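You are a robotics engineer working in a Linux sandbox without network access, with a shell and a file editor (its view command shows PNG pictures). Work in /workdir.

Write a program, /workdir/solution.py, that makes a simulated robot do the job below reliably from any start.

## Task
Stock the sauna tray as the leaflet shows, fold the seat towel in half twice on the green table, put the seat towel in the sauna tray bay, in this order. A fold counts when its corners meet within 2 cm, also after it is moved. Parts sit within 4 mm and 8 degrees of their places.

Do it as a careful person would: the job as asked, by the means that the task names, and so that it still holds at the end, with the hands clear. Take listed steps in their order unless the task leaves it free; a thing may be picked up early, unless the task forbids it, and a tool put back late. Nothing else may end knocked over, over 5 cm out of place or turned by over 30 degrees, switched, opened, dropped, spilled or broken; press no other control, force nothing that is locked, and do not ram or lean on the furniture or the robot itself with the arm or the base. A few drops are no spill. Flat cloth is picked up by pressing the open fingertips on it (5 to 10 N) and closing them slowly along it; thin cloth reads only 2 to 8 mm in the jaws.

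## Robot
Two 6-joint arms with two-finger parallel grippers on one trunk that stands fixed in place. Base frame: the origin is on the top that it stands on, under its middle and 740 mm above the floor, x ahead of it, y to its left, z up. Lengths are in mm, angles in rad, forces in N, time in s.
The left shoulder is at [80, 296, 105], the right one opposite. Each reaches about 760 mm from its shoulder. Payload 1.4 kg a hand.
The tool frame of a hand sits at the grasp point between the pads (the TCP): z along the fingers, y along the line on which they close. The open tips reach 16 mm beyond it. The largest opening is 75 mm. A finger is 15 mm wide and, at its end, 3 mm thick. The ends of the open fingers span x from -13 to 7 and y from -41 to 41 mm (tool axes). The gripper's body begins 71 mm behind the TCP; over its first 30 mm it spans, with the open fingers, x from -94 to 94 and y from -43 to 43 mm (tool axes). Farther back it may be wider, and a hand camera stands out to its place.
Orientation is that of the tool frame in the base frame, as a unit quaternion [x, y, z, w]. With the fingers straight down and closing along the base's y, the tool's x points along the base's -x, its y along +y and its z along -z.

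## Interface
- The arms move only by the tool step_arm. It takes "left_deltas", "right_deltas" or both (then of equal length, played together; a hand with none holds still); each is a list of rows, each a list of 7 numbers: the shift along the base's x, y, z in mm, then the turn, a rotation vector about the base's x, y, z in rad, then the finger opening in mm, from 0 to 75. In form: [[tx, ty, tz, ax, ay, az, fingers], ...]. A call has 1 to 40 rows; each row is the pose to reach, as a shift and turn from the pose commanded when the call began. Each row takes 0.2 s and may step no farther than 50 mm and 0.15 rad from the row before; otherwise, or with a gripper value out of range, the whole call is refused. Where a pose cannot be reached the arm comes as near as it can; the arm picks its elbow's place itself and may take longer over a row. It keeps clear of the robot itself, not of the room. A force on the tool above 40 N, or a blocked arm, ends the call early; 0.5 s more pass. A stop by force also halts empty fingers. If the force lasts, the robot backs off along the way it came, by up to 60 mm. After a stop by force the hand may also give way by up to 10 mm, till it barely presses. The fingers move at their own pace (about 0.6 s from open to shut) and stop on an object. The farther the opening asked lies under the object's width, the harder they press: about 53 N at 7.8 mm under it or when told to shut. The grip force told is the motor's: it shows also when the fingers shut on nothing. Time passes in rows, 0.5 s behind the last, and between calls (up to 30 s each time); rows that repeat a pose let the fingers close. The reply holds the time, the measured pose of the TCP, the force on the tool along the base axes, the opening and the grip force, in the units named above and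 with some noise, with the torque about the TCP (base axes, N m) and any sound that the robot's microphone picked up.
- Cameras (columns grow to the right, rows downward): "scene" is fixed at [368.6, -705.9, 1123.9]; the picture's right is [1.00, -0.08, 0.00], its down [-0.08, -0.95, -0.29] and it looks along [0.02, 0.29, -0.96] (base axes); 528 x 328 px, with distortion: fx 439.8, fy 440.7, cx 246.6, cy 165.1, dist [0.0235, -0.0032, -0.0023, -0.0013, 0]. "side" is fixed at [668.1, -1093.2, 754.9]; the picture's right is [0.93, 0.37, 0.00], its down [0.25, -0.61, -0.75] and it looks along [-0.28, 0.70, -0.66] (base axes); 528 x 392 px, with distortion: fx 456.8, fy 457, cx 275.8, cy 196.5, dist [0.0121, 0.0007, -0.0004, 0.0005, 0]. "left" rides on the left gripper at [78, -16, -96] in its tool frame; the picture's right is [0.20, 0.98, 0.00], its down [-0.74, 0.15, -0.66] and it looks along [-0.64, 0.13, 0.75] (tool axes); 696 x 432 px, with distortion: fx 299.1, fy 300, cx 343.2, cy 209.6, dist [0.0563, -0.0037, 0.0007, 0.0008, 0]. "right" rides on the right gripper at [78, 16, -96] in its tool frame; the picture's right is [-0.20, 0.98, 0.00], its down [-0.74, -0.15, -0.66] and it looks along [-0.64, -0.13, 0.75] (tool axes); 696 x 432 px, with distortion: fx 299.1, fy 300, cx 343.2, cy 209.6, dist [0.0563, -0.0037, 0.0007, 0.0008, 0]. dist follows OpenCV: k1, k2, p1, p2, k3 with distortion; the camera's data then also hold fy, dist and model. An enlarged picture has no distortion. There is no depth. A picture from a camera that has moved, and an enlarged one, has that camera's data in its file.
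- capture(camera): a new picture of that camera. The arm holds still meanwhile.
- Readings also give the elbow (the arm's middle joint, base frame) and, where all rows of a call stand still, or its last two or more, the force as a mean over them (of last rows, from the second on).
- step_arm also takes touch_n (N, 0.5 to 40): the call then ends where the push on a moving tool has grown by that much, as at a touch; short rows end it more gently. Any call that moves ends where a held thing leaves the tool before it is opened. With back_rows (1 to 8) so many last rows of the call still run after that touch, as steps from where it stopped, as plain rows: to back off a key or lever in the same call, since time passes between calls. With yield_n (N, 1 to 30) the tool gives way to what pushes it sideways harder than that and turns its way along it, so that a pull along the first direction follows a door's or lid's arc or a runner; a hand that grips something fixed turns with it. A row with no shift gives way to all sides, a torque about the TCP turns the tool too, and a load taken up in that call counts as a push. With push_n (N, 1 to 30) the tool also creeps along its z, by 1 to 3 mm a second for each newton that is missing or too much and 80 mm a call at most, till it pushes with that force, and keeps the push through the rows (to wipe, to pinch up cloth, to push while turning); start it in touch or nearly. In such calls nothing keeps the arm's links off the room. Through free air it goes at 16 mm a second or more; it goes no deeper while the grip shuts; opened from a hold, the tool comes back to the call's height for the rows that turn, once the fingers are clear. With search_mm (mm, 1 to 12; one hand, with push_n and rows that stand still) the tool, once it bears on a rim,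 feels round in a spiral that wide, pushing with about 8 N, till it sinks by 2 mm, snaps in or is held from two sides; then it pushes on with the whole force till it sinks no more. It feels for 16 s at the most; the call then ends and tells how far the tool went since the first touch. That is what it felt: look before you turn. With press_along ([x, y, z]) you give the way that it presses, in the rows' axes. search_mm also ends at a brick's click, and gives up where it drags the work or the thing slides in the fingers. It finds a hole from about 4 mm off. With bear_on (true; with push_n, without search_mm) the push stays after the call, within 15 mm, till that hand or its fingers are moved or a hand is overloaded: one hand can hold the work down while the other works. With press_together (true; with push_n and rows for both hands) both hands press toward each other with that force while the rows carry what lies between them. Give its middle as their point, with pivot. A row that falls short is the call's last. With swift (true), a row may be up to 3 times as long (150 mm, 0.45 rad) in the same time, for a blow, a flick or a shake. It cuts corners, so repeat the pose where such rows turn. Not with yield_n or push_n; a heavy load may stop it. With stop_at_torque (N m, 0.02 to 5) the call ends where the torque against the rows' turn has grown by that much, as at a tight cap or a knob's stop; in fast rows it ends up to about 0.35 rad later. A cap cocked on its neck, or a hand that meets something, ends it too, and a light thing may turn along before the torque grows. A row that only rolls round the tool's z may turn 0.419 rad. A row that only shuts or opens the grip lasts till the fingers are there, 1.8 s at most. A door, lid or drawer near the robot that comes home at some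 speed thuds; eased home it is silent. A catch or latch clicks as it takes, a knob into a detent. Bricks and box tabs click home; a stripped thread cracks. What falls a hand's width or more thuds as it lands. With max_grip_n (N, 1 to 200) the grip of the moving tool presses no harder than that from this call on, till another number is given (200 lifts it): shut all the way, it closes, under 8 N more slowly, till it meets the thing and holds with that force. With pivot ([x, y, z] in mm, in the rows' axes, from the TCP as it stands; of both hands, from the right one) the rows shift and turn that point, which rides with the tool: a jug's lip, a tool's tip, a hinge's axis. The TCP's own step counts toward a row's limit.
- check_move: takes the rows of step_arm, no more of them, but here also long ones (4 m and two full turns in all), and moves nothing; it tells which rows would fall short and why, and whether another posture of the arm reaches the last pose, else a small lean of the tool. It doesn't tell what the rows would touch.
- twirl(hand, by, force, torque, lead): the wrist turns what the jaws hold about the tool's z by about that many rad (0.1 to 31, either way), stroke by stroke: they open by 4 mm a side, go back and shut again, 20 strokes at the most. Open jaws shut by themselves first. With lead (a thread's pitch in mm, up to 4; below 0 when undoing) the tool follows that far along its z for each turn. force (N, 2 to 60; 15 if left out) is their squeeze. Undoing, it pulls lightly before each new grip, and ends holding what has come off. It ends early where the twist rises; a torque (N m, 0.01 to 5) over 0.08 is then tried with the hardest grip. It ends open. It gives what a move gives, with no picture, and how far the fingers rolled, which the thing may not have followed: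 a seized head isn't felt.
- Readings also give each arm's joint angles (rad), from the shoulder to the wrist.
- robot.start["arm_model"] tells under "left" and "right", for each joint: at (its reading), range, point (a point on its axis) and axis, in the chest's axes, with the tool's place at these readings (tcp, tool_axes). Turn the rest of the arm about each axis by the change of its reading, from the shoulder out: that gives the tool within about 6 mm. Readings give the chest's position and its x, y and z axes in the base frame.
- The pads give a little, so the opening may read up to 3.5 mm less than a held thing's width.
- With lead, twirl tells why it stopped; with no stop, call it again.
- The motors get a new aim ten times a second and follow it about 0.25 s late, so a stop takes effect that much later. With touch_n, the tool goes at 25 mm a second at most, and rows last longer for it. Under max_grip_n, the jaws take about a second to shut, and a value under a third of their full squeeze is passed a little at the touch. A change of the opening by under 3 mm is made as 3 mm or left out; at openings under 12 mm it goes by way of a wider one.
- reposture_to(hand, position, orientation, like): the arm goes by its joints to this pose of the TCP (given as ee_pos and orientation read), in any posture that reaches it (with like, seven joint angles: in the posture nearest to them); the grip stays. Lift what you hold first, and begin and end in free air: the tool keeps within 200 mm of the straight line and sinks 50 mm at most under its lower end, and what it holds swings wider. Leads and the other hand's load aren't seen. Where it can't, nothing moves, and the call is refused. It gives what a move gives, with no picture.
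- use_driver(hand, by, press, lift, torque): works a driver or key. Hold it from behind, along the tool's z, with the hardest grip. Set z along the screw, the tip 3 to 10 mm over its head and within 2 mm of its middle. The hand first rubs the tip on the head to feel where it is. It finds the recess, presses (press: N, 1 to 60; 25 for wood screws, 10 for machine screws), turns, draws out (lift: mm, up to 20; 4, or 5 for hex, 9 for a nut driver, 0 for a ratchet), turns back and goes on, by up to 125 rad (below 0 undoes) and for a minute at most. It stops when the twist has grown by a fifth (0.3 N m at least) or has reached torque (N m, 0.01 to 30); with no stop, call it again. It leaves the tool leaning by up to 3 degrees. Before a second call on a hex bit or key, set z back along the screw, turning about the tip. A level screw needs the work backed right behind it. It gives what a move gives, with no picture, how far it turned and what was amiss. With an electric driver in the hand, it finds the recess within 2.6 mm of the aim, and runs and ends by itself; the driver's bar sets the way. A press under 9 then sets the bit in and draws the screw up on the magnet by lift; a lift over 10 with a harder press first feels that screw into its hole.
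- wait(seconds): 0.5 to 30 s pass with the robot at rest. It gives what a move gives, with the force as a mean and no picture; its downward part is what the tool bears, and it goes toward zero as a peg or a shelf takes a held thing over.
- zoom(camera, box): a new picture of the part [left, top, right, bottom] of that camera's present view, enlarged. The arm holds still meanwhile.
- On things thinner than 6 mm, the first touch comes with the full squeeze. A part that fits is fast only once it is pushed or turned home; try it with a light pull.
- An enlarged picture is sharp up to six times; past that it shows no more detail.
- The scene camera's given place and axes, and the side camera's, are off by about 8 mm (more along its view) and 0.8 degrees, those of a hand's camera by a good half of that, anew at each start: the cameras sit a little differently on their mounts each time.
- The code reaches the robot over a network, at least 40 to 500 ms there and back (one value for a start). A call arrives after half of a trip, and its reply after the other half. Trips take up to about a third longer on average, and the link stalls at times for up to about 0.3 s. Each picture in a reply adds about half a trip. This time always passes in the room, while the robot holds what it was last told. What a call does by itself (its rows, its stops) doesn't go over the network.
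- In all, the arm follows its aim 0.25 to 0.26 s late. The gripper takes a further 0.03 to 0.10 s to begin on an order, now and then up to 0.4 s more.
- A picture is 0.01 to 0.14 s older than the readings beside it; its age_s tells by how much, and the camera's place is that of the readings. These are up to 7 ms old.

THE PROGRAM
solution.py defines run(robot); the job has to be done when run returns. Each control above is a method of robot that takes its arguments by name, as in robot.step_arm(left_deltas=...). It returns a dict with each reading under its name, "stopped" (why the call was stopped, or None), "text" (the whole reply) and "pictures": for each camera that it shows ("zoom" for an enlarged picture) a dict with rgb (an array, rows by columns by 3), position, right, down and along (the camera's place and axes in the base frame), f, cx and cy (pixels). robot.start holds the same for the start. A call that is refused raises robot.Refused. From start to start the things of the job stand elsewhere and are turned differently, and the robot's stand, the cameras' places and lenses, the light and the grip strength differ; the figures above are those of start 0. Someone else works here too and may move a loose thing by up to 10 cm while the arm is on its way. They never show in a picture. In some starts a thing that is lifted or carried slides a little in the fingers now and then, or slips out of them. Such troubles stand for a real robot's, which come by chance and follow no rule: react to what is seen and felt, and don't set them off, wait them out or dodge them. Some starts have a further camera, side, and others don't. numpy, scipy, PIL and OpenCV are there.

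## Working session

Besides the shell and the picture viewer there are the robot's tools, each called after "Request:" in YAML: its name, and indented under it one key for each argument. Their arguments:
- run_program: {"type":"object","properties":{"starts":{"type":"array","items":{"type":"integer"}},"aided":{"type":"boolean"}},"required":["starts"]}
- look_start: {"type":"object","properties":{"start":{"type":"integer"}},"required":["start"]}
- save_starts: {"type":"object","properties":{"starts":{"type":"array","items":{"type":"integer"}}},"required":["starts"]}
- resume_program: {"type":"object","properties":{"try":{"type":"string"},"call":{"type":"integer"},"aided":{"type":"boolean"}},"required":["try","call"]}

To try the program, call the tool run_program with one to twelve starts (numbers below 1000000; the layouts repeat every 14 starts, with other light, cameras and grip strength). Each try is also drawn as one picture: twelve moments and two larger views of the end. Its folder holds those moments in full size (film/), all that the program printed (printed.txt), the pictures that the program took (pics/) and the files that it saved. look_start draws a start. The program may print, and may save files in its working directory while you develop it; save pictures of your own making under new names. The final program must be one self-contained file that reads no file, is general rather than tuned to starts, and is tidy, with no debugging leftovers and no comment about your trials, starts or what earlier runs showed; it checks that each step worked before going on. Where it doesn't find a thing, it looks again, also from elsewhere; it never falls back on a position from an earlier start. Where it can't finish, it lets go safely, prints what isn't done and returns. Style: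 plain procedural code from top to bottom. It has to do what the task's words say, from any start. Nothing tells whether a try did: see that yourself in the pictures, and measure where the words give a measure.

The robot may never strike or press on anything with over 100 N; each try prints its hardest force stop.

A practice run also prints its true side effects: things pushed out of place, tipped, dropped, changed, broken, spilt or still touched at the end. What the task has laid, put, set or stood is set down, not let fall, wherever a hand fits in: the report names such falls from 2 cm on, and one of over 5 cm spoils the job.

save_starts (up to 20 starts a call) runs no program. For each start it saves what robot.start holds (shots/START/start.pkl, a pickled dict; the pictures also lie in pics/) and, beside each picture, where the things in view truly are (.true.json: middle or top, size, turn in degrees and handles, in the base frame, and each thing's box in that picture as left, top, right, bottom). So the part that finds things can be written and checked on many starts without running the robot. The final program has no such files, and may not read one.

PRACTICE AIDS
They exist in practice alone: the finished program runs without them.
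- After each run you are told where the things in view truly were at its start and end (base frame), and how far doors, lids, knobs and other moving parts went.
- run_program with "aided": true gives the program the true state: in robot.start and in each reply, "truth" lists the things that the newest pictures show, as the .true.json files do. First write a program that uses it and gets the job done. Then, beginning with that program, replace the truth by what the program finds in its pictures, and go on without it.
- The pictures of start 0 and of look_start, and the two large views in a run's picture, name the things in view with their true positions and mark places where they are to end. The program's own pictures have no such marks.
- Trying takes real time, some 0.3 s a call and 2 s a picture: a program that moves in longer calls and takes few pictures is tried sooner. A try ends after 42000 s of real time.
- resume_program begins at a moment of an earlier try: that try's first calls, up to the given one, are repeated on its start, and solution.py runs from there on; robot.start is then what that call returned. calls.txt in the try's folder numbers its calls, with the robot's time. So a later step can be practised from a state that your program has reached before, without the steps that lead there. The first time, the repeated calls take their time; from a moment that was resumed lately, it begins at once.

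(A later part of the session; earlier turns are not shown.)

```bash
cd /workdir && awk '$1>=130' runs/083_start182/log.txt | cut -c1-170 | tail -90
```

```text
186 t253   locate 183 scene sand timer col 0.39 share 0.19 moved 0.4 4.8 -0.0 | 0.0 -0.0 1.2 err 29.3 9.4 50.0
186 t253   locate 179 scene sand timer col 0.49 share 0.18 moved 0.1 -8.0 -3.8 | -4.7 -0.0 -0.0 err -146.0 147.6 0.0
186 t253   locate 179 scene sand timer col 0.52 share 0.21 moved 0.7 -0.0 -2.5 | 0.0 1.5 0.0 err -172.2 149.9 -6.0
186 t253   locate 179 scene sand timer col 0.39 share 0.12 moved -0.0 -6.6 0.4 | -4.0 0.0 -0.0 err -36.1 -39.8 -0.0
186 t253   locate 179 scene sand timer col 0.36 share 0.11 moved 0.0 3.3 -0.1 | 7.6 0.0 0.0 err -33.0 -33.0 -0.0
186 t253   locate 178 scene sand timer col 0.50 share 0.17 moved 1.6 0.0 0.4 | 0.0 -1.1 -0.0 err -350.3 145.4 -6.0
186 t253   locate 179 scene sand timer col 0.50 share 0.30 moved -3.0 -3.0 -0.0 | -0.0 -0.0 0.5 err -265.9 119.9 50.0
186 t253   locate 180 scene sand timer col 0.14 share 0.19 moved 4.8 1.8 -0.0 | 0.0 0.0 1.0 err -97.3 -161.2 50.0
186 t253   locate 179 scene sand timer col 0.37 share 0.09 moved -3.6 0.0 -0.7 | -0.0 4.1 -0.0 err -38.6 -13.8 -6.0
186 t253   locate 178 scene sand timer col 0.49 share 0.19 moved -0.0 -3.7 -4.1 | -4.0 -0.0 0.0 err -348.0 140.9 0.0
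186 t253   locate 179 scene sand timer col 0.46 share 0.23 moved -0.2 -1.3 0.0 | 0.0 -0.0 -4.9 err -173.8 50.4 50.0
186 t253   locate 178 scene sand timer col 0.57 share 0.26 moved -0.1 12.8 2.5 | 6.5 0.0 -0.0 err -315.9 107.5 -0.1
186 t253   locate 178 scene sand timer col 0.56 share 0.19 moved -0.0 1.3 -0.5 | 0.1 0.0 0.0 err -317.5 111.8 0.0
186 t253   locate 180 scene sand timer col 0.36 share 0.22 moved 0.1 1.2 -0.0 | -0.0 0.0 -1.5 err -263.0 -15.8 50.0
186 t253   locate 179 scene sand timer col 0.48 share 0.23 moved -0.0 0.2 -0.5 | 0.6 0.0 -0.0 err -269.5 33.5 0.0
186 t253   locate 179 scene sand timer col 0.48 share 0.24 moved 0.0 -1.7 1.0 | -0.8 -0.0 0.0 err -269.0 33.7 0.0
186 t253   locate 183 scene sand timer col 0.35 share 0.16 moved -0.0 0.8 6.1 | 0.5 0.0 0.0 err -11.4 -36.2 0.0
187 t253   locate 187 scene sand timer col 0.70 share 0.64 moved -0.1 4.0 0.2 | 3.4 -0.0 0.2 err 4.1 -1.5 -0.1
187 t253   locate 187 scene sand timer col 0.70 share 0.65 moved -0.1 -10.0 -1.3 | -11.5 -0.0 0.2 err 4.2 -1.3 -0.2
187 t253   locate 187 scene sand timer col 0.62 share 0.52 moved -0.1 -6.0 2.7 | -11.7 -0.0 0.2 err -2.2 -5.5 -0.1
187 t253   locate 187 scene sand timer col 0.55 share 0.46 moved -5.1 -0.0 1.1 | -0.0 3.2 0.0 err 9.4 -2.1 -6.0
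187 t253   locate 187 scene sand timer col 0.55 share 0.46 moved -2.2 0.0 -0.9 | 0.0 3.2 -0.0 err 9.5 -2.1 -6.0
187 t253   locate 187 scene sand timer col 0.61 share 0.47 moved 10.7 0.1 -1.1 | 0.0 -11.6 -0.0 err 3.9 6.0 -5.9
187 t253   locate 187 scene sand timer col 0.38 share 0.19 moved -1.9 -4.5 0.1 | -0.1 0.0 1.2 err -12.7 -12.6 50.1
187 t253   locate 187 scene sand timer col 0.39 share 0.17 moved 1.6 0.2 0.0 | 0.0 -0.0 -1.0 err -11.9 -15.8 50.0
187 t253   locate 187 scene sand timer col 0.37 share 0.18 moved -1.6 -3.2 0.1 | -0.1 0.0 1.9 err 15.6 6.1 50.1
187 t253   locate 187 scene sand timer col 0.70 share 0.64 moved 0.1 -3.7 -0.0 | -3.4 -0.0 -0.2 err 4.1 -1.5 -0.1
187 t253   locate 187 scene sand timer col 0.77 share 0.64 moved 0.1 -4.0 0.2 | -3.4 0.0 0.2 err 4.1 -1.5 -0.1
187 t253   locate 187 scene sand timer col 0.70 share 0.65 moved 0.2 16.0 3.7 | 11.5 -0.0 -0.2 err 4.3 -1.2 -0.2
187 t253 LOOK_OVER sand timer
188 t266   step r 20 d 541.0 79.7 -107.4 at 375 -477 224 F 1 0 -0 gap 8.1 0.2  
189 t268   step r 8 d 34.6 246.5 -38.3 at 409 -230 189 F -1 0 -1 gap 8.1 0.1  
190 t268   locate 190 right tar bottle col 0.74 share 0.62 moved 0.2 2.4 -0.0 | 0.1 0.0 0.4 err 4.1 2.6 -2.4
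190 t268   locate 190 right sand timer col 0.57 share 0.81 moved 0.9 4.3 0.1 | 0.6 0.1 -0.1 err 2.2 1.5 -1.0
190 t268 PLAN sand timer relay 8 t90 h74 w18
190 t268 TAKE
191 t273   step r 7 d 78.5 -5.6 -103.6 at 487 -234 84 F -3 -1 -2 gap 34.1 0.1  
192 t273   locate 192 right sand timer col 0.68 share 0.95 moved 0.1 1.1 -3.1 | -0.3 0.0 0.1 err -1.2 1.0 -1.2
193 t274   step r 3 d -2.6 -2.1 -18.5 at 484 -236 62 F 2 -0 -0 gap 34.1 0.2  
194 t276   step r 5 d 0.3 0.8 -42.2 at 483 -236 22 F 1 -1 0 gap 34.1 0.1  
195 t277   step r 1 d 1.7 1.1 -1.8 at 485 -236 21 F -2 -0 0 gap 34.1 0.0  
196 t278   step r 3 d 0.0 0.0 0.0 at 486 -236 21 F -2 -1 -0 gap 17.2 53.5 {'max_grip_n': 55} 
197 t280   step r 4 d -0.2 -0.0 38.0 at 486 -235 58 F -1 0 -3 gap 17.2 53.2  
198 t280   held 198 sand timer moved 0.0 0.0 0.0 | -0.0 0.0 -0.0 err -1.7 0.6 -0.3
198 t280 SET_DOWN
199 t282   step r 6 d -84.8 -75.2 20.6 at 401 -311 80 F 2 -0 0 gap 17.2 52.7  
200 t282   held 200 sand timer moved 0.0 0.0 0.0 | -0.0 0.0 -0.0 err -0.2 -0.8 -0.1
201 t287   step r 19 d 0.6 0.9 -73.8 at 402 -309 21 F 1 -0 0 gap 17.2 52.9 {'touch_n': 7} stopped in row 18 (right hand): the force on the tool changed by as much as was 
201 t287 LET_GO
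202 t288   step r 2 d 0.0 0.0 0.0 at 401 -309 20 F 1 0 1 gap 34.1 0.1  
203 t290   step r 5 d -0.8 0.2 55.0 at 398 -309 74 F -0 -1 -0 gap 34.1 0.0  
203 t290 LOOK_OVER sand timer
204 t292   step r 5 d -60.5 -23.9 82.4 at 340 -334 156 F 1 -0 0 gap 34.1 0.1  
205 t292   locate 205 right lotion bottle col 0.75 share 0.84 moved 0.6 -1.9 -0.0 | -0.0 -0.1 0.6 err -0.3 -1.0 -1.7
205 t292   locate 205 right tar bottle col 0.81 share 0.68 moved -0.0 -2.7 -0.2 | -0.1 0.0 0.5 err 4.2 -0.0 -2.6
205 t292   locate 205 right sand timer col 0.68 share 0.94 moved 0.0 -1.7 1.5 | 0.0 -0.0 -0.1 err 0.6 -1.0 -0.0
205 t292 PLAN sand timer relay 9 t78 h90 w18
205 t292 TAKE
206 t295   step r 4 d 86.5 33.4 -82.0 at 427 -298 75 F -1 -1 -0 gap 34.1 0.1  
207 t295   locate 207 right sand timer col 0.68 share 0.94 moved 0.0 2.2 -2.5 | -0.3 0.0 0.1 err -2.7 0.3 -0.0
208 t296   step r 2 d -6.7 -1.7 -11.6 at 419 -300 63 F 2 -1 1 gap 34.1 0.0  
209 t297   step r 5 d -6.7 -3.2 -43.3 at 411 -303 20 F 1 1 0 gap 34.1 0.0  
210 t299   step r 3 d 0.0 0.0 0.0 at 411 -303 20 F 2 -0 -0 gap 17.2 52.9 {'max_grip_n': 55} 
211 t300   step r 4 d -0.2 -0.0 38.0 at 413 -303 55 F 0 0 -1 gap 17.2 52.6  
212 t300   held 212 sand timer moved 0.0 0.0 0.0 | 0.0 -0.0 0.0 err -2.3 -0.1 0.4
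212 t300 SET_DOWN
213 t306   step r 19 d 132.9 48.1 99.5 at 544 -258 160 F -1 -1 0 gap 17.2 52.9  
214 t306   held 214 sand timer moved 39.0 -0.0 8.8 | -0.0 17.2 0.0 err -5.9 -0.6 -39.5
214 t306 SAY Trying again: the right hand can't reach along its way.
214 t306 RECOVER sand timer
214 t306 SET_DOWN
215 t309   step r 6 d -43.0 -113.5 38.3 at 502 -370 196 F 0 -0 2 gap 17.2 52.8  
216 t309   held 216 sand timer moved 0.0 0.0 0.0 | 0.0 0.0 -0.0 err 6.1 -0.8 -40.4
216 t309 SAY Trying again: the right hand can't reach along its way.
216 t309 RECOVER sand timer
216 t309 SET_DOWN
217 t312   step r 6 d -30.6 111.8 -2.9 at 473 -261 194 F -0 0 -0 gap 17.2 53.1  
218 t312   held 218 sand timer moved 0.0 0.0 0.0 | 0.0 0.0 -0.0 err 6.0 1.6 -40.4
218 t312 SAY Trying again: the right hand can't reach along its way.
218 t312 RECOVER sand timer
218 t312 SET_DOWN
219 t315   step r 7 d 59.2 -107.8 4.1 at 532 -368 197 F -1 -1 -1 gap 17.2 53.2  
220 t315   held 220 sand timer moved 0.0 0.0 0.0 | 0.0 0.0 -0.0 err 6.3 -1.8 -41.4
220 t315 SAY Trying again: the right hand can't reach along its way.
220 t315 RECOVER sand timer
220 t315 SET_DOWN
221 t319   step r 8 d -30.0 139.1 -2.8 at 503 -228 198 F 0 0 1 gap 17.2 52.6  
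222 t319   held 222 sand timer moved 0.0 0.0 0.0 | 0.0 0.0 -0.0 err 6.3 1.3 -39.2
222 t319 SAY Stopped because the right hand can't reach along its way. Not done: the sand timer is not stocked; the tar bottle is not stocked; the birch bottle is not sto
222 t319 END cpu 70 rss 439 3
```

```bash
cd /workdir && for r in 082_start166 082_start167 082_start171 082_start172 082_start175 083_start174 083_start178 083_start179 083_start183 083_start184; do echo == $r; sed -n '/STACK fold2/,$p' runs/$r/log.txt | grep -E "STACK|TOOK|GRIP|PINCHED" | cut -d' ' -f3- | cut -c1-150; done; cat dev/ends.py
```

```text
== 082_start166
STACK fold2 -1 -5 3 | 9 -3 6 | 3 6 15 | -10 3 26 max 20
PINCHED right 11.4 -1.9 5.6 5.3 yaw -22 lean 37
TOOK right [0 1 2 3] -30 1 -20 | -39 -11 0 | -29 -6 13 | -13 4 -25 gap 11.4
GRIP right [0 1 2 3] -29 2 -18 | -35 -12 5 | -27 -3 16 | -12 8 -22 gap 11.0
STACK bay 0 -3 9 | 8 -5 14 | 5 5 21 | -14 3 31 max 23
== 082_start167
STACK fold2 -4 -5 3 | 4 -1 4 | 6 3 13 | -6 4 25 max 13
PINCHED right 11.2 -1.0 1.3 -2.9 yaw -22 lean 37
TOOK right [0 1 2 3] -33 -4 -34 | -39 -9 1 | -21 -5 13 | -20 2 -34 gap 11.2
GRIP right [0 1 2 3] -33 -0 -34 | -38 -5 1 | -22 -2 13 | -20 5 -34 gap 10.6
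STACK bay -4 -4 9 | 6 -2 13 | 8 3 19 | -9 3 29 max 17
== 082_start171
STACK fold2 -5 -9 3 | 4 -5 8 | 9 7 14 | -8 7 26 max 21
PINCHED right 10.4 -0.5 3.4 4.2 yaw -24 lean 37
TOOK right [0 1 2 3] -32 4 -11 | -34 -6 -6 | -26 -7 14 | -17 3 -21 gap 10.4
GRIP right [0 1 2 3] -30 3 -8 | -33 -2 -10 | -23 -4 14 | -15 5 -18 gap 9.6
STACK bay -6 -5 9 | 6 -7 28 | 9 6 39 | -8 6 50 max 19
== 082_start172
STACK fold2 -2 -8 3 | 11 -0 5 | -0 8 15 | -9 1 25 max 20
PINCHED right 11.4 -4.3 7.1 5.6 yaw -12 lean 37
TOOK right [0 1 2 3] -17 3 -14 | -33 -4 5 | -15 -4 16 | -7 5 -21 gap 11.4
GRIP right [0 1 2 3] -13 4 -14 | -28 -2 2 | -10 -2 13 | -3 7 -23 gap 11.0
STACK bay -4 -6 9 | 12 -7 11 | 3 8 21 | -11 6 28 max 26
== 082_start175
STACK fold2 -5 -6 3 | 7 -4 6 | 1 6 14 | -4 5 29 max 14
PINCHED right 11.2 -0.0 6.1 6.3 yaw -21 lean 37
TOOK right [0 1 2 3] -28 -2 -18 | -39 -11 6 | -24 -7 14 | -20 0 -25 gap 11.2
GRIP right [0 1 2 3] -28 1 -19 | -36 -5 9 | -21 -2 16 | -18 7 -23 gap 11.2
STACK bay -6 -5 9 | 8 -5 11 | 1 5 23 | -4 5 31 max 16
== 083_start174
STACK fold2 -4 -2 3 | 10 3 6 | -0 -3 14 | -6 2 25 max 16
PINCHED right 9.9 -3.8 6.0 5.9 yaw -13 lean 37
TOOK right [0 1 2 3] -21 -6 -33 | -35 -6 1 | -19 -6 11 | -14 -1 -34 gap 9.9
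GRIP right [0 1 2 3] -19 -2 -33 | -31 -3 1 | -16 -2 13 | -12 4 -32 gap 9.8
STACK prepat -4 -1 9 | 10 -0 12 | 1 -1 20 | -7 2 29 max 18
STACK bay -5 -1 9 | 10 -1 12 | 2 -1 20 | -7 2 28 max 17
== 083_start178
STACK fold2 -5 -7 3 | 4 0 6 | 5 5 13 | -4 2 29 max 16
PINCHED right 10.0 -3.4 6.1 4.8 yaw -11 lean 37
TOOK right [0 1 2 3] -33 -3 -24 | -37 -6 -20 | -24 -8 11 | -26 0 -30 gap 10.0
GRIP right [0 1 2 3] -34 -3 -18 | -39 -5 -13 | -23 -7 15 | -27 2 -23 gap 10.0
STACK prepat -6 -4 9 | 5 -1 13 | 7 4 20 | -5 1 32 max 15
STACK bay -6 -3 9 | 5 -1 13 | 6 3 20 | -5 2 32 max 14
== 083_start179
STACK fold2 -3 -0 3 | 8 3 7 | 3 -1 13 | -8 -1 27 max 17
PINCHED right 12.2 -3.5 4.3 3.8 yaw -20 lean 37
TOOK right [0 1 2 3] -31 0 -6 | -34 -10 4 | -26 -2 15 | -19 0 -31 gap 12.2
GRIP right [0 1 2 3] -26 1 -10 | -29 -10 2 | -20 -2 14 | -15 1 -34 gap 11.5
STACK prepat -4 -0 9 | 8 -0 14 | 3 1 21 | -7 -0 31 max 16
STACK bay -4 -0 9 | 8 -1 14 | 3 0 20 | -6 1 29 max 14
== 083_start183
STACK fold2 -3 -1 3 | 9 4 4 | 2 -0 14 | -8 -2 25 max 17
PINCHED right 10.7 -0.1 5.0 5.9 yaw -16 lean 37
TOOK right [0 1 2 3] -30 -6 -28 | -36 -15 7 | -22 -8 12 | -13 -4 -38 gap 10.7
GRIP right [0 1 2 3] -30 -3 -26 | -30 -12 14 | -20 -4 15 | -12 1 -36 gap 10.4
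STACK prepat -2 -1 9 | 10 1 12 | 5 1 20 | -14 -1 28 max 24
STACK bay -1 -1 9 | 10 0 12 | 5 2 19 | -14 -1 27 max 24
== 083_start184
STACK fold2 -3 -4 3 | 9 5 7 | 2 1 14 | -9 -2 26 max 20
PINCHED right 10.0 -3.2 2.1 4.7 yaw -5 lean 37
TOOK right [0 1 2 3] -28 2 -22 | -34 -4 -19 | -20 -5 14 | -11 4 -35 gap 10.0
GRIP right [0 1 2 3] -27 3 -21 | -34 -1 -18 | -19 -2 15 | -12 5 -32 gap 9.5
STACK prepat -6 -3 9 | 9 -3 13 | 8 3 20 | -11 2 29 max 21
STACK bay -6 -3 9 | 9 -4 13 | 8 4 20 | -10 4 29 max 21
# ends.py RUN...: the packet on the table, in the fingers and in the bay
exec(open('/workdir/dev/load.py').read())
ims=[];labs=[]
for name in sys.argv[1:]:
    R=Replay(name); log=open(R.folder+'/log.txt').read().split('\n'); last=lambda k:[int(l.split()[0]) for l in log if k in l][-1]
    for n in (last('STACK fold2')+1,last('TOOK'),last('GRIP'),last('STACK bay')):
        v=R.view(n); im=np.ascontiguousarray(pic(R.reply(n))['rgb'][:,:,::-1]); C=np.array(R.truth(n)['seat towel']['own_corners']); P=project(v,C); dots(im,P,r=2)
        if v.camera=='scene':
            c=project(v,np.array([R.truth(n)['seat towel']['centre']]))[0]*0.6+0.4*P.mean(0); s=int(125*v.scale); im=cv2.getRectSubPix(im,(int(3.2*s),2*s),tuple(c))
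        ims.append(im); labs.append(name[4:]+' %d'%n)
mont(ims,4,420,'/workdir/tmp/m.png',labs)
```

```bash
cd /workdir/dev && python ends.py 083_start174 083_start179 083_start183 083_start184
```

```text
(no output)
```

View /workdir/tmp/m.png

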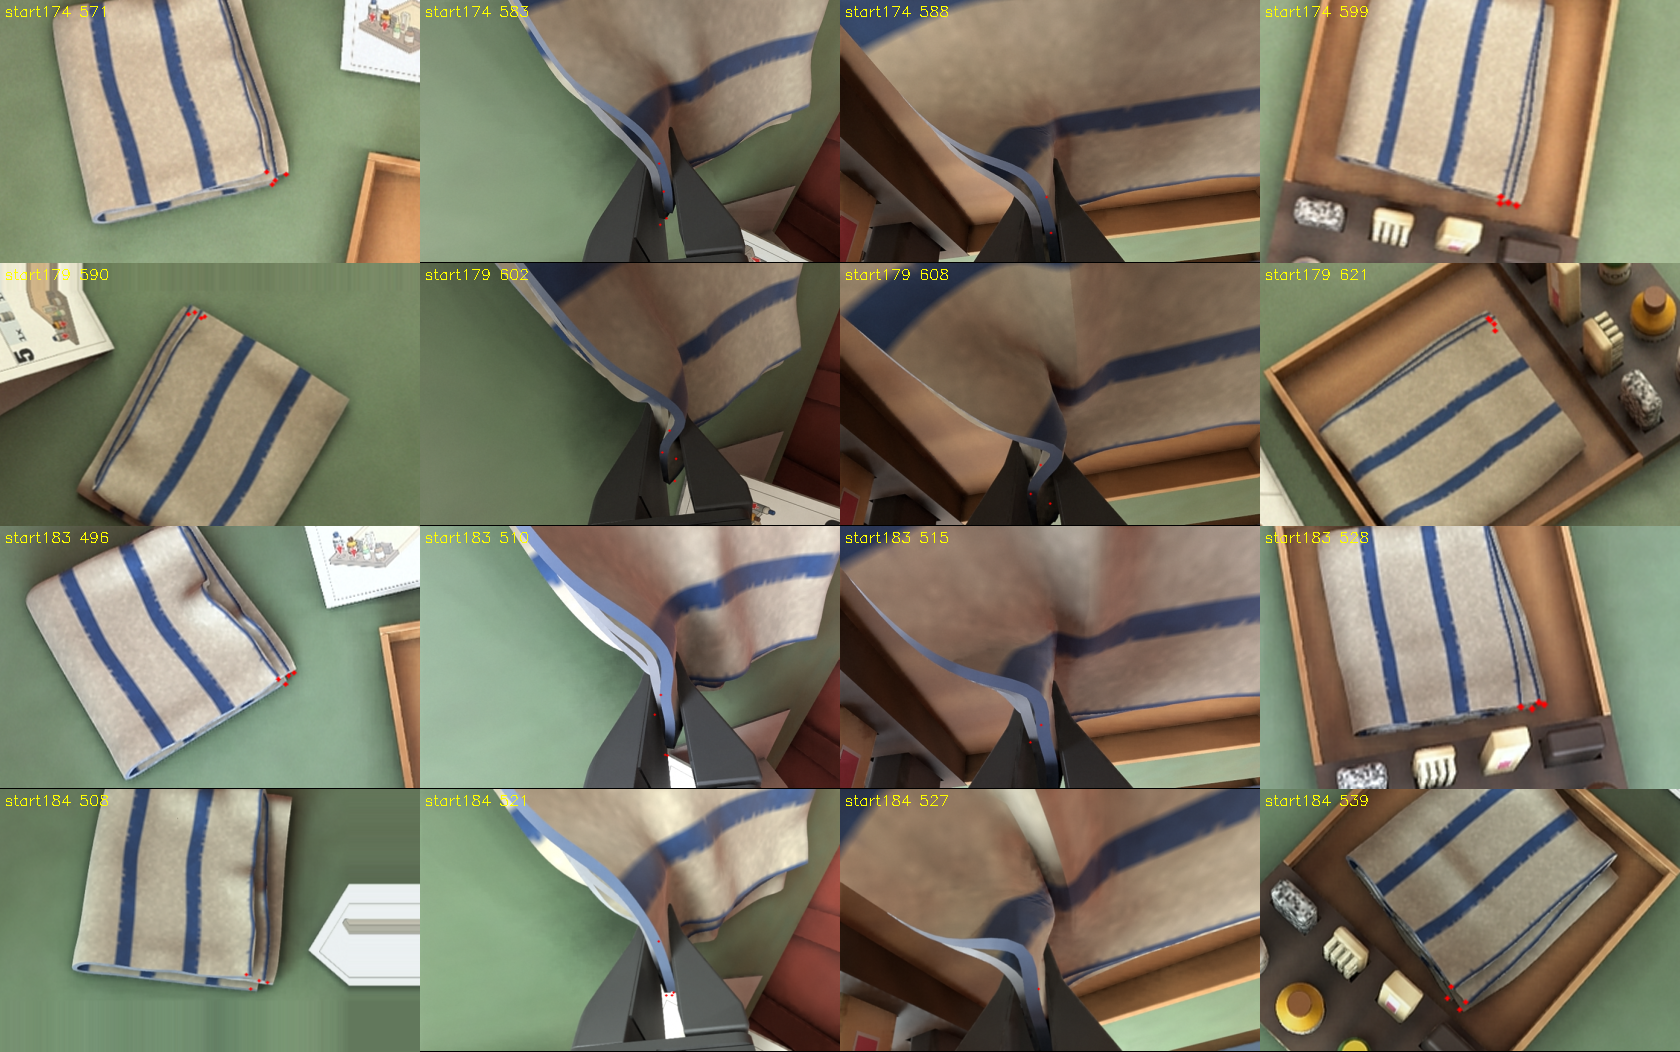

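```bash
cd /workdir && sed -n '/^def stow/,$p' dev/src_070/95_folding.py; for r in 065_start122 065_start123 066_start136 066_start140 070_start146 070_start147 070_start149 070_start151 070_start153 077_start156 077_start159 077_start165 077_start168; do echo == $r; sed -n '/STACK fold2/,$p' runs/$r/log.txt | grep -E "STACK|TOOK|PINCHED" | tail -4 | cut -d' ' -f3- | cut -c1-150; done
```

```text
def stow(job, corner):
    """Scoop up the corner where the folded towel's layers end, and draw it over the bay's wall to its opposite corner."""
    check_tray(job)
    plan = take_tip(job, "right", corner, heading(corner.inward) - 0.75 * np.pi, 4)
    picked = shift(*plan.tip.point[:2], 0) @ turn(2, heading(plan.tip.inward) - 0.75 * np.pi)
    place = job.tray @ shift(*BAY_MIDDLE + PACKET * [0.5, -0.5] - [14, 2], TRAY_FLOOR)
    grip = inv(picked) @ plan.grip
    move_edge(job, {"right": grip}, picked @ shift([0], -10, 30), 8)
    grip = tool_at((grip @ shift(0, 0, TIP_LENGTH))[:3, 3] * [1, 1, 0], heading(-grip[:3, 0]), 0.3) @ shift(0, 0, -TIP_LENGTH)
    move_edge(job, {"right": grip}, np.array([picked @ shift(40, -40, 110), *place @ shift([-150, -50], [160, 48], [130, 70])]), 14)
    move_edge(job, {"right": grip}, place @ shift([0], 0, 4 * TOWEL_THICKNESS), 8)
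    let_down(job, {"right": place[:3, 1]})
    park(job, "right")
    check_bay(job)
== 065_start122
STACK fold2 1 3 3 | 1 -8 8 | 0 10 8 | -2 -5 23 max 17
PINCHED right 10.8 2.0 1.4 -2.2 yaw -27 lean 37
TOOK right [0 1 2 3] -32 -6 -11 | -30 -3 -12 | -36 -11 8 | -26 2 -35 gap 10.8
STACK bay 3 -0 9 | 1 -4 13 | 1 8 15 | -4 -4 30 max 13
== 065_start123
STACK fold2 -2 1 3 | -2 8 9 | 6 -5 12 | -1 -4 27 max 15
PINCHED right 12.9 -2.5 3.9 -0.8 yaw -20 lean 37
TOOK right [0 1 2 3] -38 -3 -5 | -31 -5 4 | -30 -7 13 | -28 4 -35 gap 12.9
STACK bay 0 5 9 | -1 7 15 | 7 -6 16 | -6 -5 29 max 15
== 066_start136
STACK fold2 -5 3 3 | -4 3 9 | 6 -17 10 | 3 11 27 max 28
PINCHED right 11.5 -0.5 7.7 2.1 yaw -33 lean 37
TOOK right [0 1 2 3] -30 3 -24 | -28 -9 13 | -29 -7 3 | -42 -7 -3 gap 11.5
STACK bay -5 3 9 | 7 -14 12 | -4 5 15 | 2 6 28 max 22
== 066_start140
STACK fold2 4 13 3 | 0 -16 7 | 3 12 8 | -7 -8 22 max 29
PINCHED right 8.7 2.7 3.6 0.6 yaw -39 lean 37
TOOK right [0 1 2 3] -28 4 -26 | -30 -12 6 | -32 -1 2 | -36 -2 -3 gap 8.7
STACK bay 2 12 9 | 4 -13 9 | -0 13 15 | -6 -13 26 max 26
== 070_start146
STACK fold2 -8 -9 3 | -6 -3 8 | 10 11 11 | 4 1 24 max 27
PINCHED right 10.1 1.0 2.8 1.8 yaw -29 lean 37
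TOOK right [0 1 2 3] -46 2 -9 | -28 -3 -15 | -31 -6 11 | -36 1 -26 gap 10.1
STACK bay -4 -4 9 | -9 -1 15 | 12 5 18 | 1 0 29 max 21
== 070_start147
STACK fold2 15 26 3 | -18 -15 3 | -12 -14 11 | 15 3 18 max 52
PINCHED right 11.7 -3.7 3.4 5.8 yaw -9 lean 37
TOOK right [0 1 2 3] -45 -6 -10 | -10 -5 -3 | 5 -5 14 | -36 4 -34 gap 11.7
STACK bay 23 11 9 | -27 4 23 | 17 -2 34 | -13 -13 37 max 51
== 070_start149
STACK fold2 -9 -7 3 | -4 -4 10 | 6 1 20 | 7 9 26 max 22
PINCHED right 11.6 5.8 6.5 1.3 yaw -35 lean 37
TOOK right [0 1 2 3] -34 1 -21 | -23 -8 10 | -22 -6 -20 | -34 -4 -20 gap 11.6
STACK bay -9 -3 9 | -4 -2 16 | 4 -2 21 | 8 7 35 max 20
== 070_start151
STACK fold2 -8 -8 3 | 11 14 7 | -6 -5 8 | 3 -2 29 max 30
PINCHED right 11.0 -3.5 6.4 4.6 yaw -14 lean 37
TOOK right [0 1 2 3] -41 -2 -16 | -20 -3 6 | -18 -3 14 | -25 7 -35 gap 11.0
STACK bay -6 -0 9 | 15 6 12 | -7 -0 15 | -2 -6 34 max 23
== 070_start153
STACK fold2 -4 -2 3 | 0 4 6 | 5 6 16 | -2 -8 24 max 15
PINCHED right 10.8 -3.7 4.0 0.9 yaw -12 lean 37
TOOK right [0 1 2 3] -34 -0 -24 | -32 -7 4 | -23 -4 12 | -21 -2 -36 gap 10.8
STACK bay -4 -1 9 | 4 0 15 | 8 5 23 | -8 -5 26 max 18
== 077_start156
STACK fold2 -11 -0 3 | -2 5 5 | 13 1 12 | 1 -6 20 max 24
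PINCHED right 10.7 2.8 7.1 5.4 yaw -25 lean 37
TOOK right [0 1 2 3] -34 -3 -28 | -20 -3 12 | -13 -3 13 | -19 -1 -36 gap 10.7
STACK bay -7 2 9 | 2 4 13 | 15 2 19 | -9 -8 21 max 26
== 077_start159
STACK fold2 -9 -2 3 | -15 -9 3 | 16 7 12 | 8 3 25 max 35
PINCHED right 9.5 -3.8 7.1 3.3 yaw 1 lean 37
TOOK right [0 1 2 3] -36 -1 -20 | -8 -2 9 | 7 -2 13 | -21 -2 -32 gap 9.5
STACK bay -18 12 8 | -10 -2 24 | 18 -5 27 | 10 -5 38 max 40
== 077_start165
STACK fold2 -6 3 3 | 0 7 8 | 12 -7 15 | -6 -3 32 max 21
PINCHED right 12.4 -0.3 4.9 1.2 yaw -20 lean 37
TOOK right [0 1 2 3] -16 7 -36 | -21 -5 17 | -27 -4 9 | -37 -5 2 gap 12.4
STACK bay -4 5 9 | 1 4 14 | 8 -10 14 | -4 1 36 max 19
== 077_start168
STACK fold2 -7 6 3 | 8 -8 7 | 4 3 8 | -5 -1 27 max 21
PINCHED right 9.2 1.1 6.1 5.7 yaw -25 lean 37
TOOK right [0 1 2 3] -22 2 -27 | -17 -5 14 | -27 -1 0 | -34 -5 1 gap 9.2
STACK bay -7 12 9 | 5 -10 9 | 4 0 11 | -3 -3 29 max 25
```

```bash
cd /workdir && for r in 083_start179 083_start183 083_start184; do echo == $r; sed -n '/SECOND_FOLD/,/STACK fold2/p' runs/$r/log.txt | sed -n '/TOOK right/,$p' | grep -vE "corner|outline" | head -24 | cut -c1-150; done; cat dev/trk.py
```

```text
== 083_start179
568 t976 TOOK right [0 3] 13 -1 -17 | 15 2 14 gap 6.7
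569 t981   step l 20 d 152.0 -63.9 98.8 at 375 6 116 F -2 1 -1 gap 4.4 44.8  
569 t981   step r 20 d 150.3 -62.5 91.3 at 323 -138 113 F -2 -0 -1 gap 6.3 38.9  
570 t983   step l 9 d 39.8 -20.6 -7.4 at 415 -14 109 F -2 1 -1 gap 4.4 44.4  
570 t983   step r 9 d 29.1 -12.5 -9.6 at 352 -151 103 F -2 -2 -1 gap 6.3 39.2  
571 t988   step l 17 d 47.8 -19.4 -43.8 at 458 -33 66 F -1 0 1 gap 4.4 44.2  
571 t988   step r 17 d 41.2 -15.3 -31.6 at 391 -166 72 F -1 -1 -0 gap 6.3 39.2  
572 t988 LOWER 454 -221
573 t992   step l 15 d 10.0 -3.8 -26.6 at 469 -39 39 F 2 -1 2 gap 4.4 44.5  
573 t992   step r 15 d 8.4 -3.4 -25.8 at 400 -169 47 F -1 -1 -1 gap 6.3 39.0  
574 t992 GRIP right [0 3] 12 1 -19 | 15 4 11 gap 6.3
574 t992 LET_DOWN
575 t994   step l 4 d 17.1 8.2 8.0 at 486 -29 45 F 2 -2 1 gap 44.0 0.0  
576 t996   step l 6 d -0.1 9.3 64.0 at 487 -19 107 F -1 0 -1 gap 44.0 0.1  
577 t996 LOWER 453 -221
578 t998   step r 5 d 15.1 -7.6 -0.3 at 415 -176 46 F -2 0 -1 gap 6.3 38.7  
579 t998 LOWER 455 -221
580 t999   step r 1 d 2.5 -0.3 0.3 at 418 -177 47 F -1 -0 -0 gap 6.3 39.2  
581 t999 LOWER 456 -221
582 t1001   step r 1 d -0.3 0.3 -0.3 at 418 -177 46 F -2 -0 -1 gap 6.3 38.3  
583 t1004   step r 11 d 51.7 -19.9 -5.7 at 468 -196 41 F -3 -1 -0 gap 26.3 0.1  
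584 t1005   step r 4 d -0.9 -0.3 50.0 at 467 -198 91 F -1 -1 -2 gap 26.3 0.0  
584 t1005 INSPECT_FOLD
585 t1009   step l 15 d -320.9 220.4 178.8 at 167 198 290 F 1 -0 0 gap 44.0 0.1  
== 083_start183
474 t824 TOOK right [0 3] 17 -1 -13 | 19 3 10 gap 6.7
475 t829   step l 20 d 146.7 -63.5 100.8 at 381 -17 128 F -2 1 -1 gap 4.4 58.3  
475 t829   step r 20 d 135.2 -58.5 92.1 at 329 -164 110 F -1 -1 -1 gap 5.9 46.2  
476 t832   step l 9 d 36.2 -15.4 -10.4 at 417 -32 115 F 2 -1 1 gap 4.4 58.7  
476 t832   step r 9 d 24.4 -7.4 -8.7 at 354 -172 100 F -1 0 -1 gap 5.9 46.0  
477 t836   step l 17 d 48.5 -22.3 -37.9 at 462 -54 78 F 1 -1 1 gap 4.4 58.0  
477 t836   step r 17 d 38.3 -15.1 -30.2 at 391 -187 70 F -1 0 -1 gap 5.9 46.1  
478 t836 LOWER 458 -231
479 t839   step l 9 d 8.8 -10.8 -25.7 at 470 -65 54 F 0 -0 1 gap 4.4 58.5  
479 t839   step r 9 d 6.4 -11.3 -24.8 at 398 -198 46 F 2 0 1 gap 5.9 46.7  
480 t839 GRIP right [0 3] 17 -2 -14 | 21 2 7 gap 5.9
480 t839 LET_DOWN
481 t841   step l 4 d 17.3 8.6 8.7 at 487 -55 60 F 2 -0 0 gap 44.0 0.1  
482 t843   step l 6 d -1.8 9.6 64.9 at 487 -46 125 F -2 1 -0 gap 44.0 0.1  
483 t843 LOWER 457 -231
484 t845   step r 5 d 16.1 -7.2 -0.2 at 413 -206 45 F -2 -0 -1 gap 5.9 46.8  
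485 t845 LOWER 461 -233
486 t846   step r 2 d 5.4 -0.6 0.1 at 418 -205 46 F -2 0 -0 gap 5.9 46.1  
487 t846 LOWER 464 -233
488 t847   step r 1 d 2.2 -0.9 -0.4 at 420 -205 45 F -2 0 0 gap 5.9 46.3  
489 t850   step r 11 d 51.2 -20.1 -5.8 at 470 -225 40 F -3 -0 0 gap 25.9 0.2  
490 t852   step r 4 d -0.2 -0.0 50.0 at 469 -224 89 F -1 -1 -0 gap 25.9 0.1  
490 t852 INSPECT_FOLD
491 t855   step l 15 d -320.7 247.0 160.0 at 166 200 287 F 1 0 1 gap 44.0 0.1  
== 083_start184
486 t937 TOOK right [0 3] 16 3 -14 | 19 6 11 gap 6.2
487 t942   step l 20 d 147.5 -55.4 97.6 at 373 -23 132 F -2 1 -0 gap 4.5 55.8  
487 t942   step r 20 d 137.7 -60.7 88.1 at 329 -158 111 F -2 0 -1 gap 6.0 55.7  
488 t945   step l 11 d 38.5 -18.6 -12.8 at 416 -44 118 F -2 2 -1 gap 4.2 56.5  
488 t945   step r 11 d 25.5 -8.0 -9.7 at 353 -166 101 F -1 -1 -0 gap 6.0 56.5  
489 t949   step l 17 d 42.2 -15.9 -38.2 at 450 -57 78 F 2 -2 0 gap 4.2 56.1  
489 t949   step r 17 d 40.7 -14.8 -30.4 at 393 -181 71 F -1 -1 -1 gap 6.0 55.9  
490 t949 LOWER 462 -232
491 t954   step l 15 d 20.8 -13.7 -22.3 at 468 -71 58 F -2 2 0 gap 4.2 56.7  
491 t954   step r 15 d 12.7 -10.8 -26.1 at 406 -192 45 F 0 1 0 gap 6.0 56.1  
492 t954 GRIP right [0 3] 14 1 -16 | 18 3 10 gap 6.0
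492 t954 LET_DOWN
493 t956   step l 4 d 17.0 9.6 9.6 at 488 -61 67 F 1 -1 0 gap 44.2 0.0  
494 t958   step l 6 d -3.8 11.5 64.5 at 486 -50 128 F -0 1 -1 gap 44.2 0.1  
495 t958 LOWER 462 -233
496 t960   step r 5 d 16.2 -7.0 -0.4 at 422 -197 44 F -1 0 -1 gap 6.0 55.9  
497 t960 LOWER 476 -231
498 t962   step r 5 d 13.5 -0.1 0.3 at 435 -197 44 F -2 1 -0 gap 6.0 55.8  
499 t962 LOWER 490 -229
500 t965   step r 6 d 14.9 3.0 1.0 at 450 -194 45 F -3 -1 -0 gap 6.0 55.5  
501 t968   step r 11 d 51.3 -19.6 -6.0 at 499 -214 40 F -3 -0 -1 gap 25.5 0.1  
502 t970   step r 4 d -0.5 -0.1 50.0 at 500 -215 89 F -2 -0 -0 gap 25.5 0.0  
502 t970 INSPECT_FOLD
503 t973   step l 15 d -319.1 250.4 158.1 at 167 202 290 F 0 -0 1 gap 44.2 0.1  
# trk.py RUN...: the true corners L1..L4 through the second fold, in the strip's frame (origin: L1 before the fold)
exec(open('/workdir/dev/load.py').read())
for name in sys.argv[1:]:
    R=Replay(name); log=open(R.folder+'/log.txt').read().split('\n')
    n0=[int(l.split()[0]) for l in log if 'SECOND_FOLD' in l][-1]; n1=([int(l.split()[0]) for l in log if 'STOW' in l]+[len(R.rec['calls'])])[0]
    job=R.job(n0); F=None; last=None; print(name)
    for n in range(n0,n1+1):
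        t=R.truth(n).get('seat towel')
        if not t or not R.rec['calls'][n-1][2]['pictures']: continue
        C=np.array(t['own_corners'])
        if F is None:
            b=apply(inv(job.bench),C); o=np.argsort(b[:,0]); near=o[:2][np.argsort(b[o[:2],2])]; far=o[2:]
            L1=[i for i in far if (i-near[0])%2][0]; L2=[i for i in far if i!=L1][0]; order=[L1,L2,near[1],near[0]]
            F=shift(*C[L1,:2],0)@turn(2,heading(C[L1]-C[near[0]]))
        c=apply(inv(F),C[order]); job.reading=[c_[2] for c_ in R.rec['calls'][:n] if 'left_ee_pos' in c_[2]][-1]
        tip=(inv(F)@tool_now(job,'right')@shift(0,0,16))[:3,3]
        if last is None or abs(c-last).max()>1.5: print(n,' | '.join('%4.0f %3.0f %2.0f'%tuple(x) for x in c),' tip %4.0f %3.0f %2.0f'%tuple(tip),'gap',gap(job,'left'),gap(job,'right'))
        last=c
        for e in R.rec['events']:
            if e[0]=='corner' and e[1]==n and n0<n<n1-2: print('     seen',apply(inv(F),e[2].point[None])[0,:2].round(),e[2].square)
```

```bash
cd /workdir/dev && python trk.py 083_start174 083_start178 083_start179 083_start183 083_start184
```

```text
083_start174
526    0   0  3 |   14   5  6 | -314   3 19 | -331   0  8  tip -449 -534 319 gap 44.1 44.4
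     seen [-329.  197.] True
538    0   0  3 |   14   5  6 | -317   9 17 | -334   8  8  tip -449 -534 319 gap 4.3 44.4
     seen [-334.    6.] True
549   -7  -4  3 |    7   2  6 | -298  14 36 | -292  18  6  tip -289  36  8 gap 4.3 6.4
553   -7  -4  3 |    7   2  6 |  -74   7 84 |  -82  13 55  tip  -75  31 54 gap 4.3 6.3
555   -7  -4  3 |    7   1  6 |  -59   2 60 |  -67   9 31  tip  -61  26 29 gap 4.3 6.3
560    0  -3  3 |   14   3  6 |  -44  -0 58 |  -52   7 30  tip  -45  23 27 gap 43.7 6.3
562    6  -1  3 |   20   5  6 |  -34   2 60 |  -42  10 31  tip  -36  26 29 gap 43.7 6.3
569    7  -0  3 |   21   5  6 |   10  -1 14 |    5   4 25  tip -451 -534 320 gap 43.7 25.5
083_start178
400    0   0  3 |   11   5  7 | -319   7 16 | -332   0  3  tip -459 -537 328 gap 44.0 44.0
     seen [-332.  203.] True
411   -1  -0  3 |   10   4  7 | -322  11 15 | -335   6  3  tip -460 -537 327 gap 4.4 44.0
     seen [-335.    6.] True
422   -9  -5  3 |    2   1  7 | -301  17 38 | -293  15  8  tip -291  35  7 gap 4.4 6.8
426   -9  -5  3 |    2   1  7 |  -78  14 90 |  -82  11 59  tip  -78  31 54 gap 4.0 6.4
428   -9  -5  3 |    3   0  7 |  -68   8 65 |  -72   6 34  tip  -68  26 29 gap 4.0 6.4
433    9   0  3 |   19   7  7 |  -49   8 63 |  -53   6 32  tip  -49  25 28 gap 43.6 6.4
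435   26  10  3 |   35  17  7 |  -30  14 64 |  -36  12 33  tip  -32  31 28 gap 43.6 6.4
442   28  11  3 |   38  18  6 |   38  23 13 |   29  20 29  tip -458 -536 328 gap 43.6 26.4
083_start179
541   -0   0  3 |   13   2  7 | -318   6 15 | -332   0  8  tip -465 -532 310 gap 44.0 44.4
     seen [-326.  195.] True
554   -0   0  3 |   13   2  7 | -321  10 14 | -334   7  8  tip -464 -532 309 gap 4.4 44.4
     seen [-335.    2.] True
568   -7  -5  3 |    5  -2  8 | -297  13 37 | -291  16  6  tip -290  31  7 gap 4.4 6.7
572   -7  -5  3 |    5  -2  8 |  -72   2 87 |  -76   5 57  tip  -69  19 54 gap 4.4 6.3
574   -7  -5  3 |    5  -2  8 |  -62   4 62 |  -67   5 32  tip  -60  20 29 gap 4.4 6.3
579   -7  -5  3 |    6  -1  8 |  -46   2 61 |  -51   4 31  tip  -44  18 28 gap 44.0 6.3
581   -6  -4  3 |    6  -1  8 |  -43   2 61 |  -48   4 32  tip  -40  18 29 gap 44.0 6.3
588   -6  -4  3 |    6  -1  7 |    1  -5 13 |  -11  -5 27  tip -463 -530 312 gap 44.0 26.3
083_start183
452    0   0  3 |   12   5  5 | -318   1 15 | -331   0 10  tip -480 -551 330 gap 44.0 44.4
     seen [-333.  198.] True
463   -2  -1  3 |   10   4  5 | -322   9 14 | -336   9 10  tip -480 -551 330 gap 4.4 44.4
     seen [-339.    8.] True
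474  -11  -5  3 |    1  -1  5 | -302  12 31 | -299  15  8  tip -294  34  8 gap 4.4 6.7
478  -11  -5  3 |    1  -1  5 |  -76   6 81 |  -81   7 59  tip  -79  28 54 gap 4.4 5.9
480  -11  -5  3 |    1  -1  5 |  -64  -2 55 |  -70  -1 34  tip  -68  21 29 gap 4.4 5.9
485   -7  -5  3 |    5   0  5 |  -48  -4 56 |  -54  -3 34  tip  -51  17 29 gap 44.0 5.9
487   -6  -4  3 |    6   0  5 |  -44  -2 56 |  -49  -1 34  tip  -47  20 29 gap 44.0 5.9
494   -4  -3  3 |    8   2  4 |    2  -1 14 |   -8  -3 25  tip -478 -547 329 gap 44.0 25.9
083_start184
462   -0  -0  3 |   14   6  6 | -314   1 15 | -331   0  7  tip -461 -536 318 gap 44.2 44.0
     seen [-328.  196.] True
472   -0  -0  3 |   14   6  7 | -317   7 14 | -333   7  7  tip -461 -536 318 gap 4.5 44.0
     seen [-331.    6.] True
486   -6  -4  3 |    7   2  7 | -297  13 33 | -291  15  8  tip -285  35 10 gap 4.5 6.2
490   -6  -4  3 |    7   2  7 |  -73   7 83 |  -79   7 57  tip  -75  27 55 gap 4.2 6.0
492   -6  -4  3 |    7   2  7 |  -57   1 58 |  -62   3 32  tip  -59  22 29 gap 4.2 6.0
497    6   0  3 |   20   8  7 |  -41   2 57 |  -45   4 31  tip  -42  23 29 gap 44.2 6.0
499   20   8  3 |   32  16  7 |  -29   7 57 |  -33   8 31  tip  -30  27 28 gap 44.2 6.0
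506   34  18  3 |   46  27  7 |   39  23 14 |   28  19 26  tip -461 -536 320 gap 44.2 25.5
```

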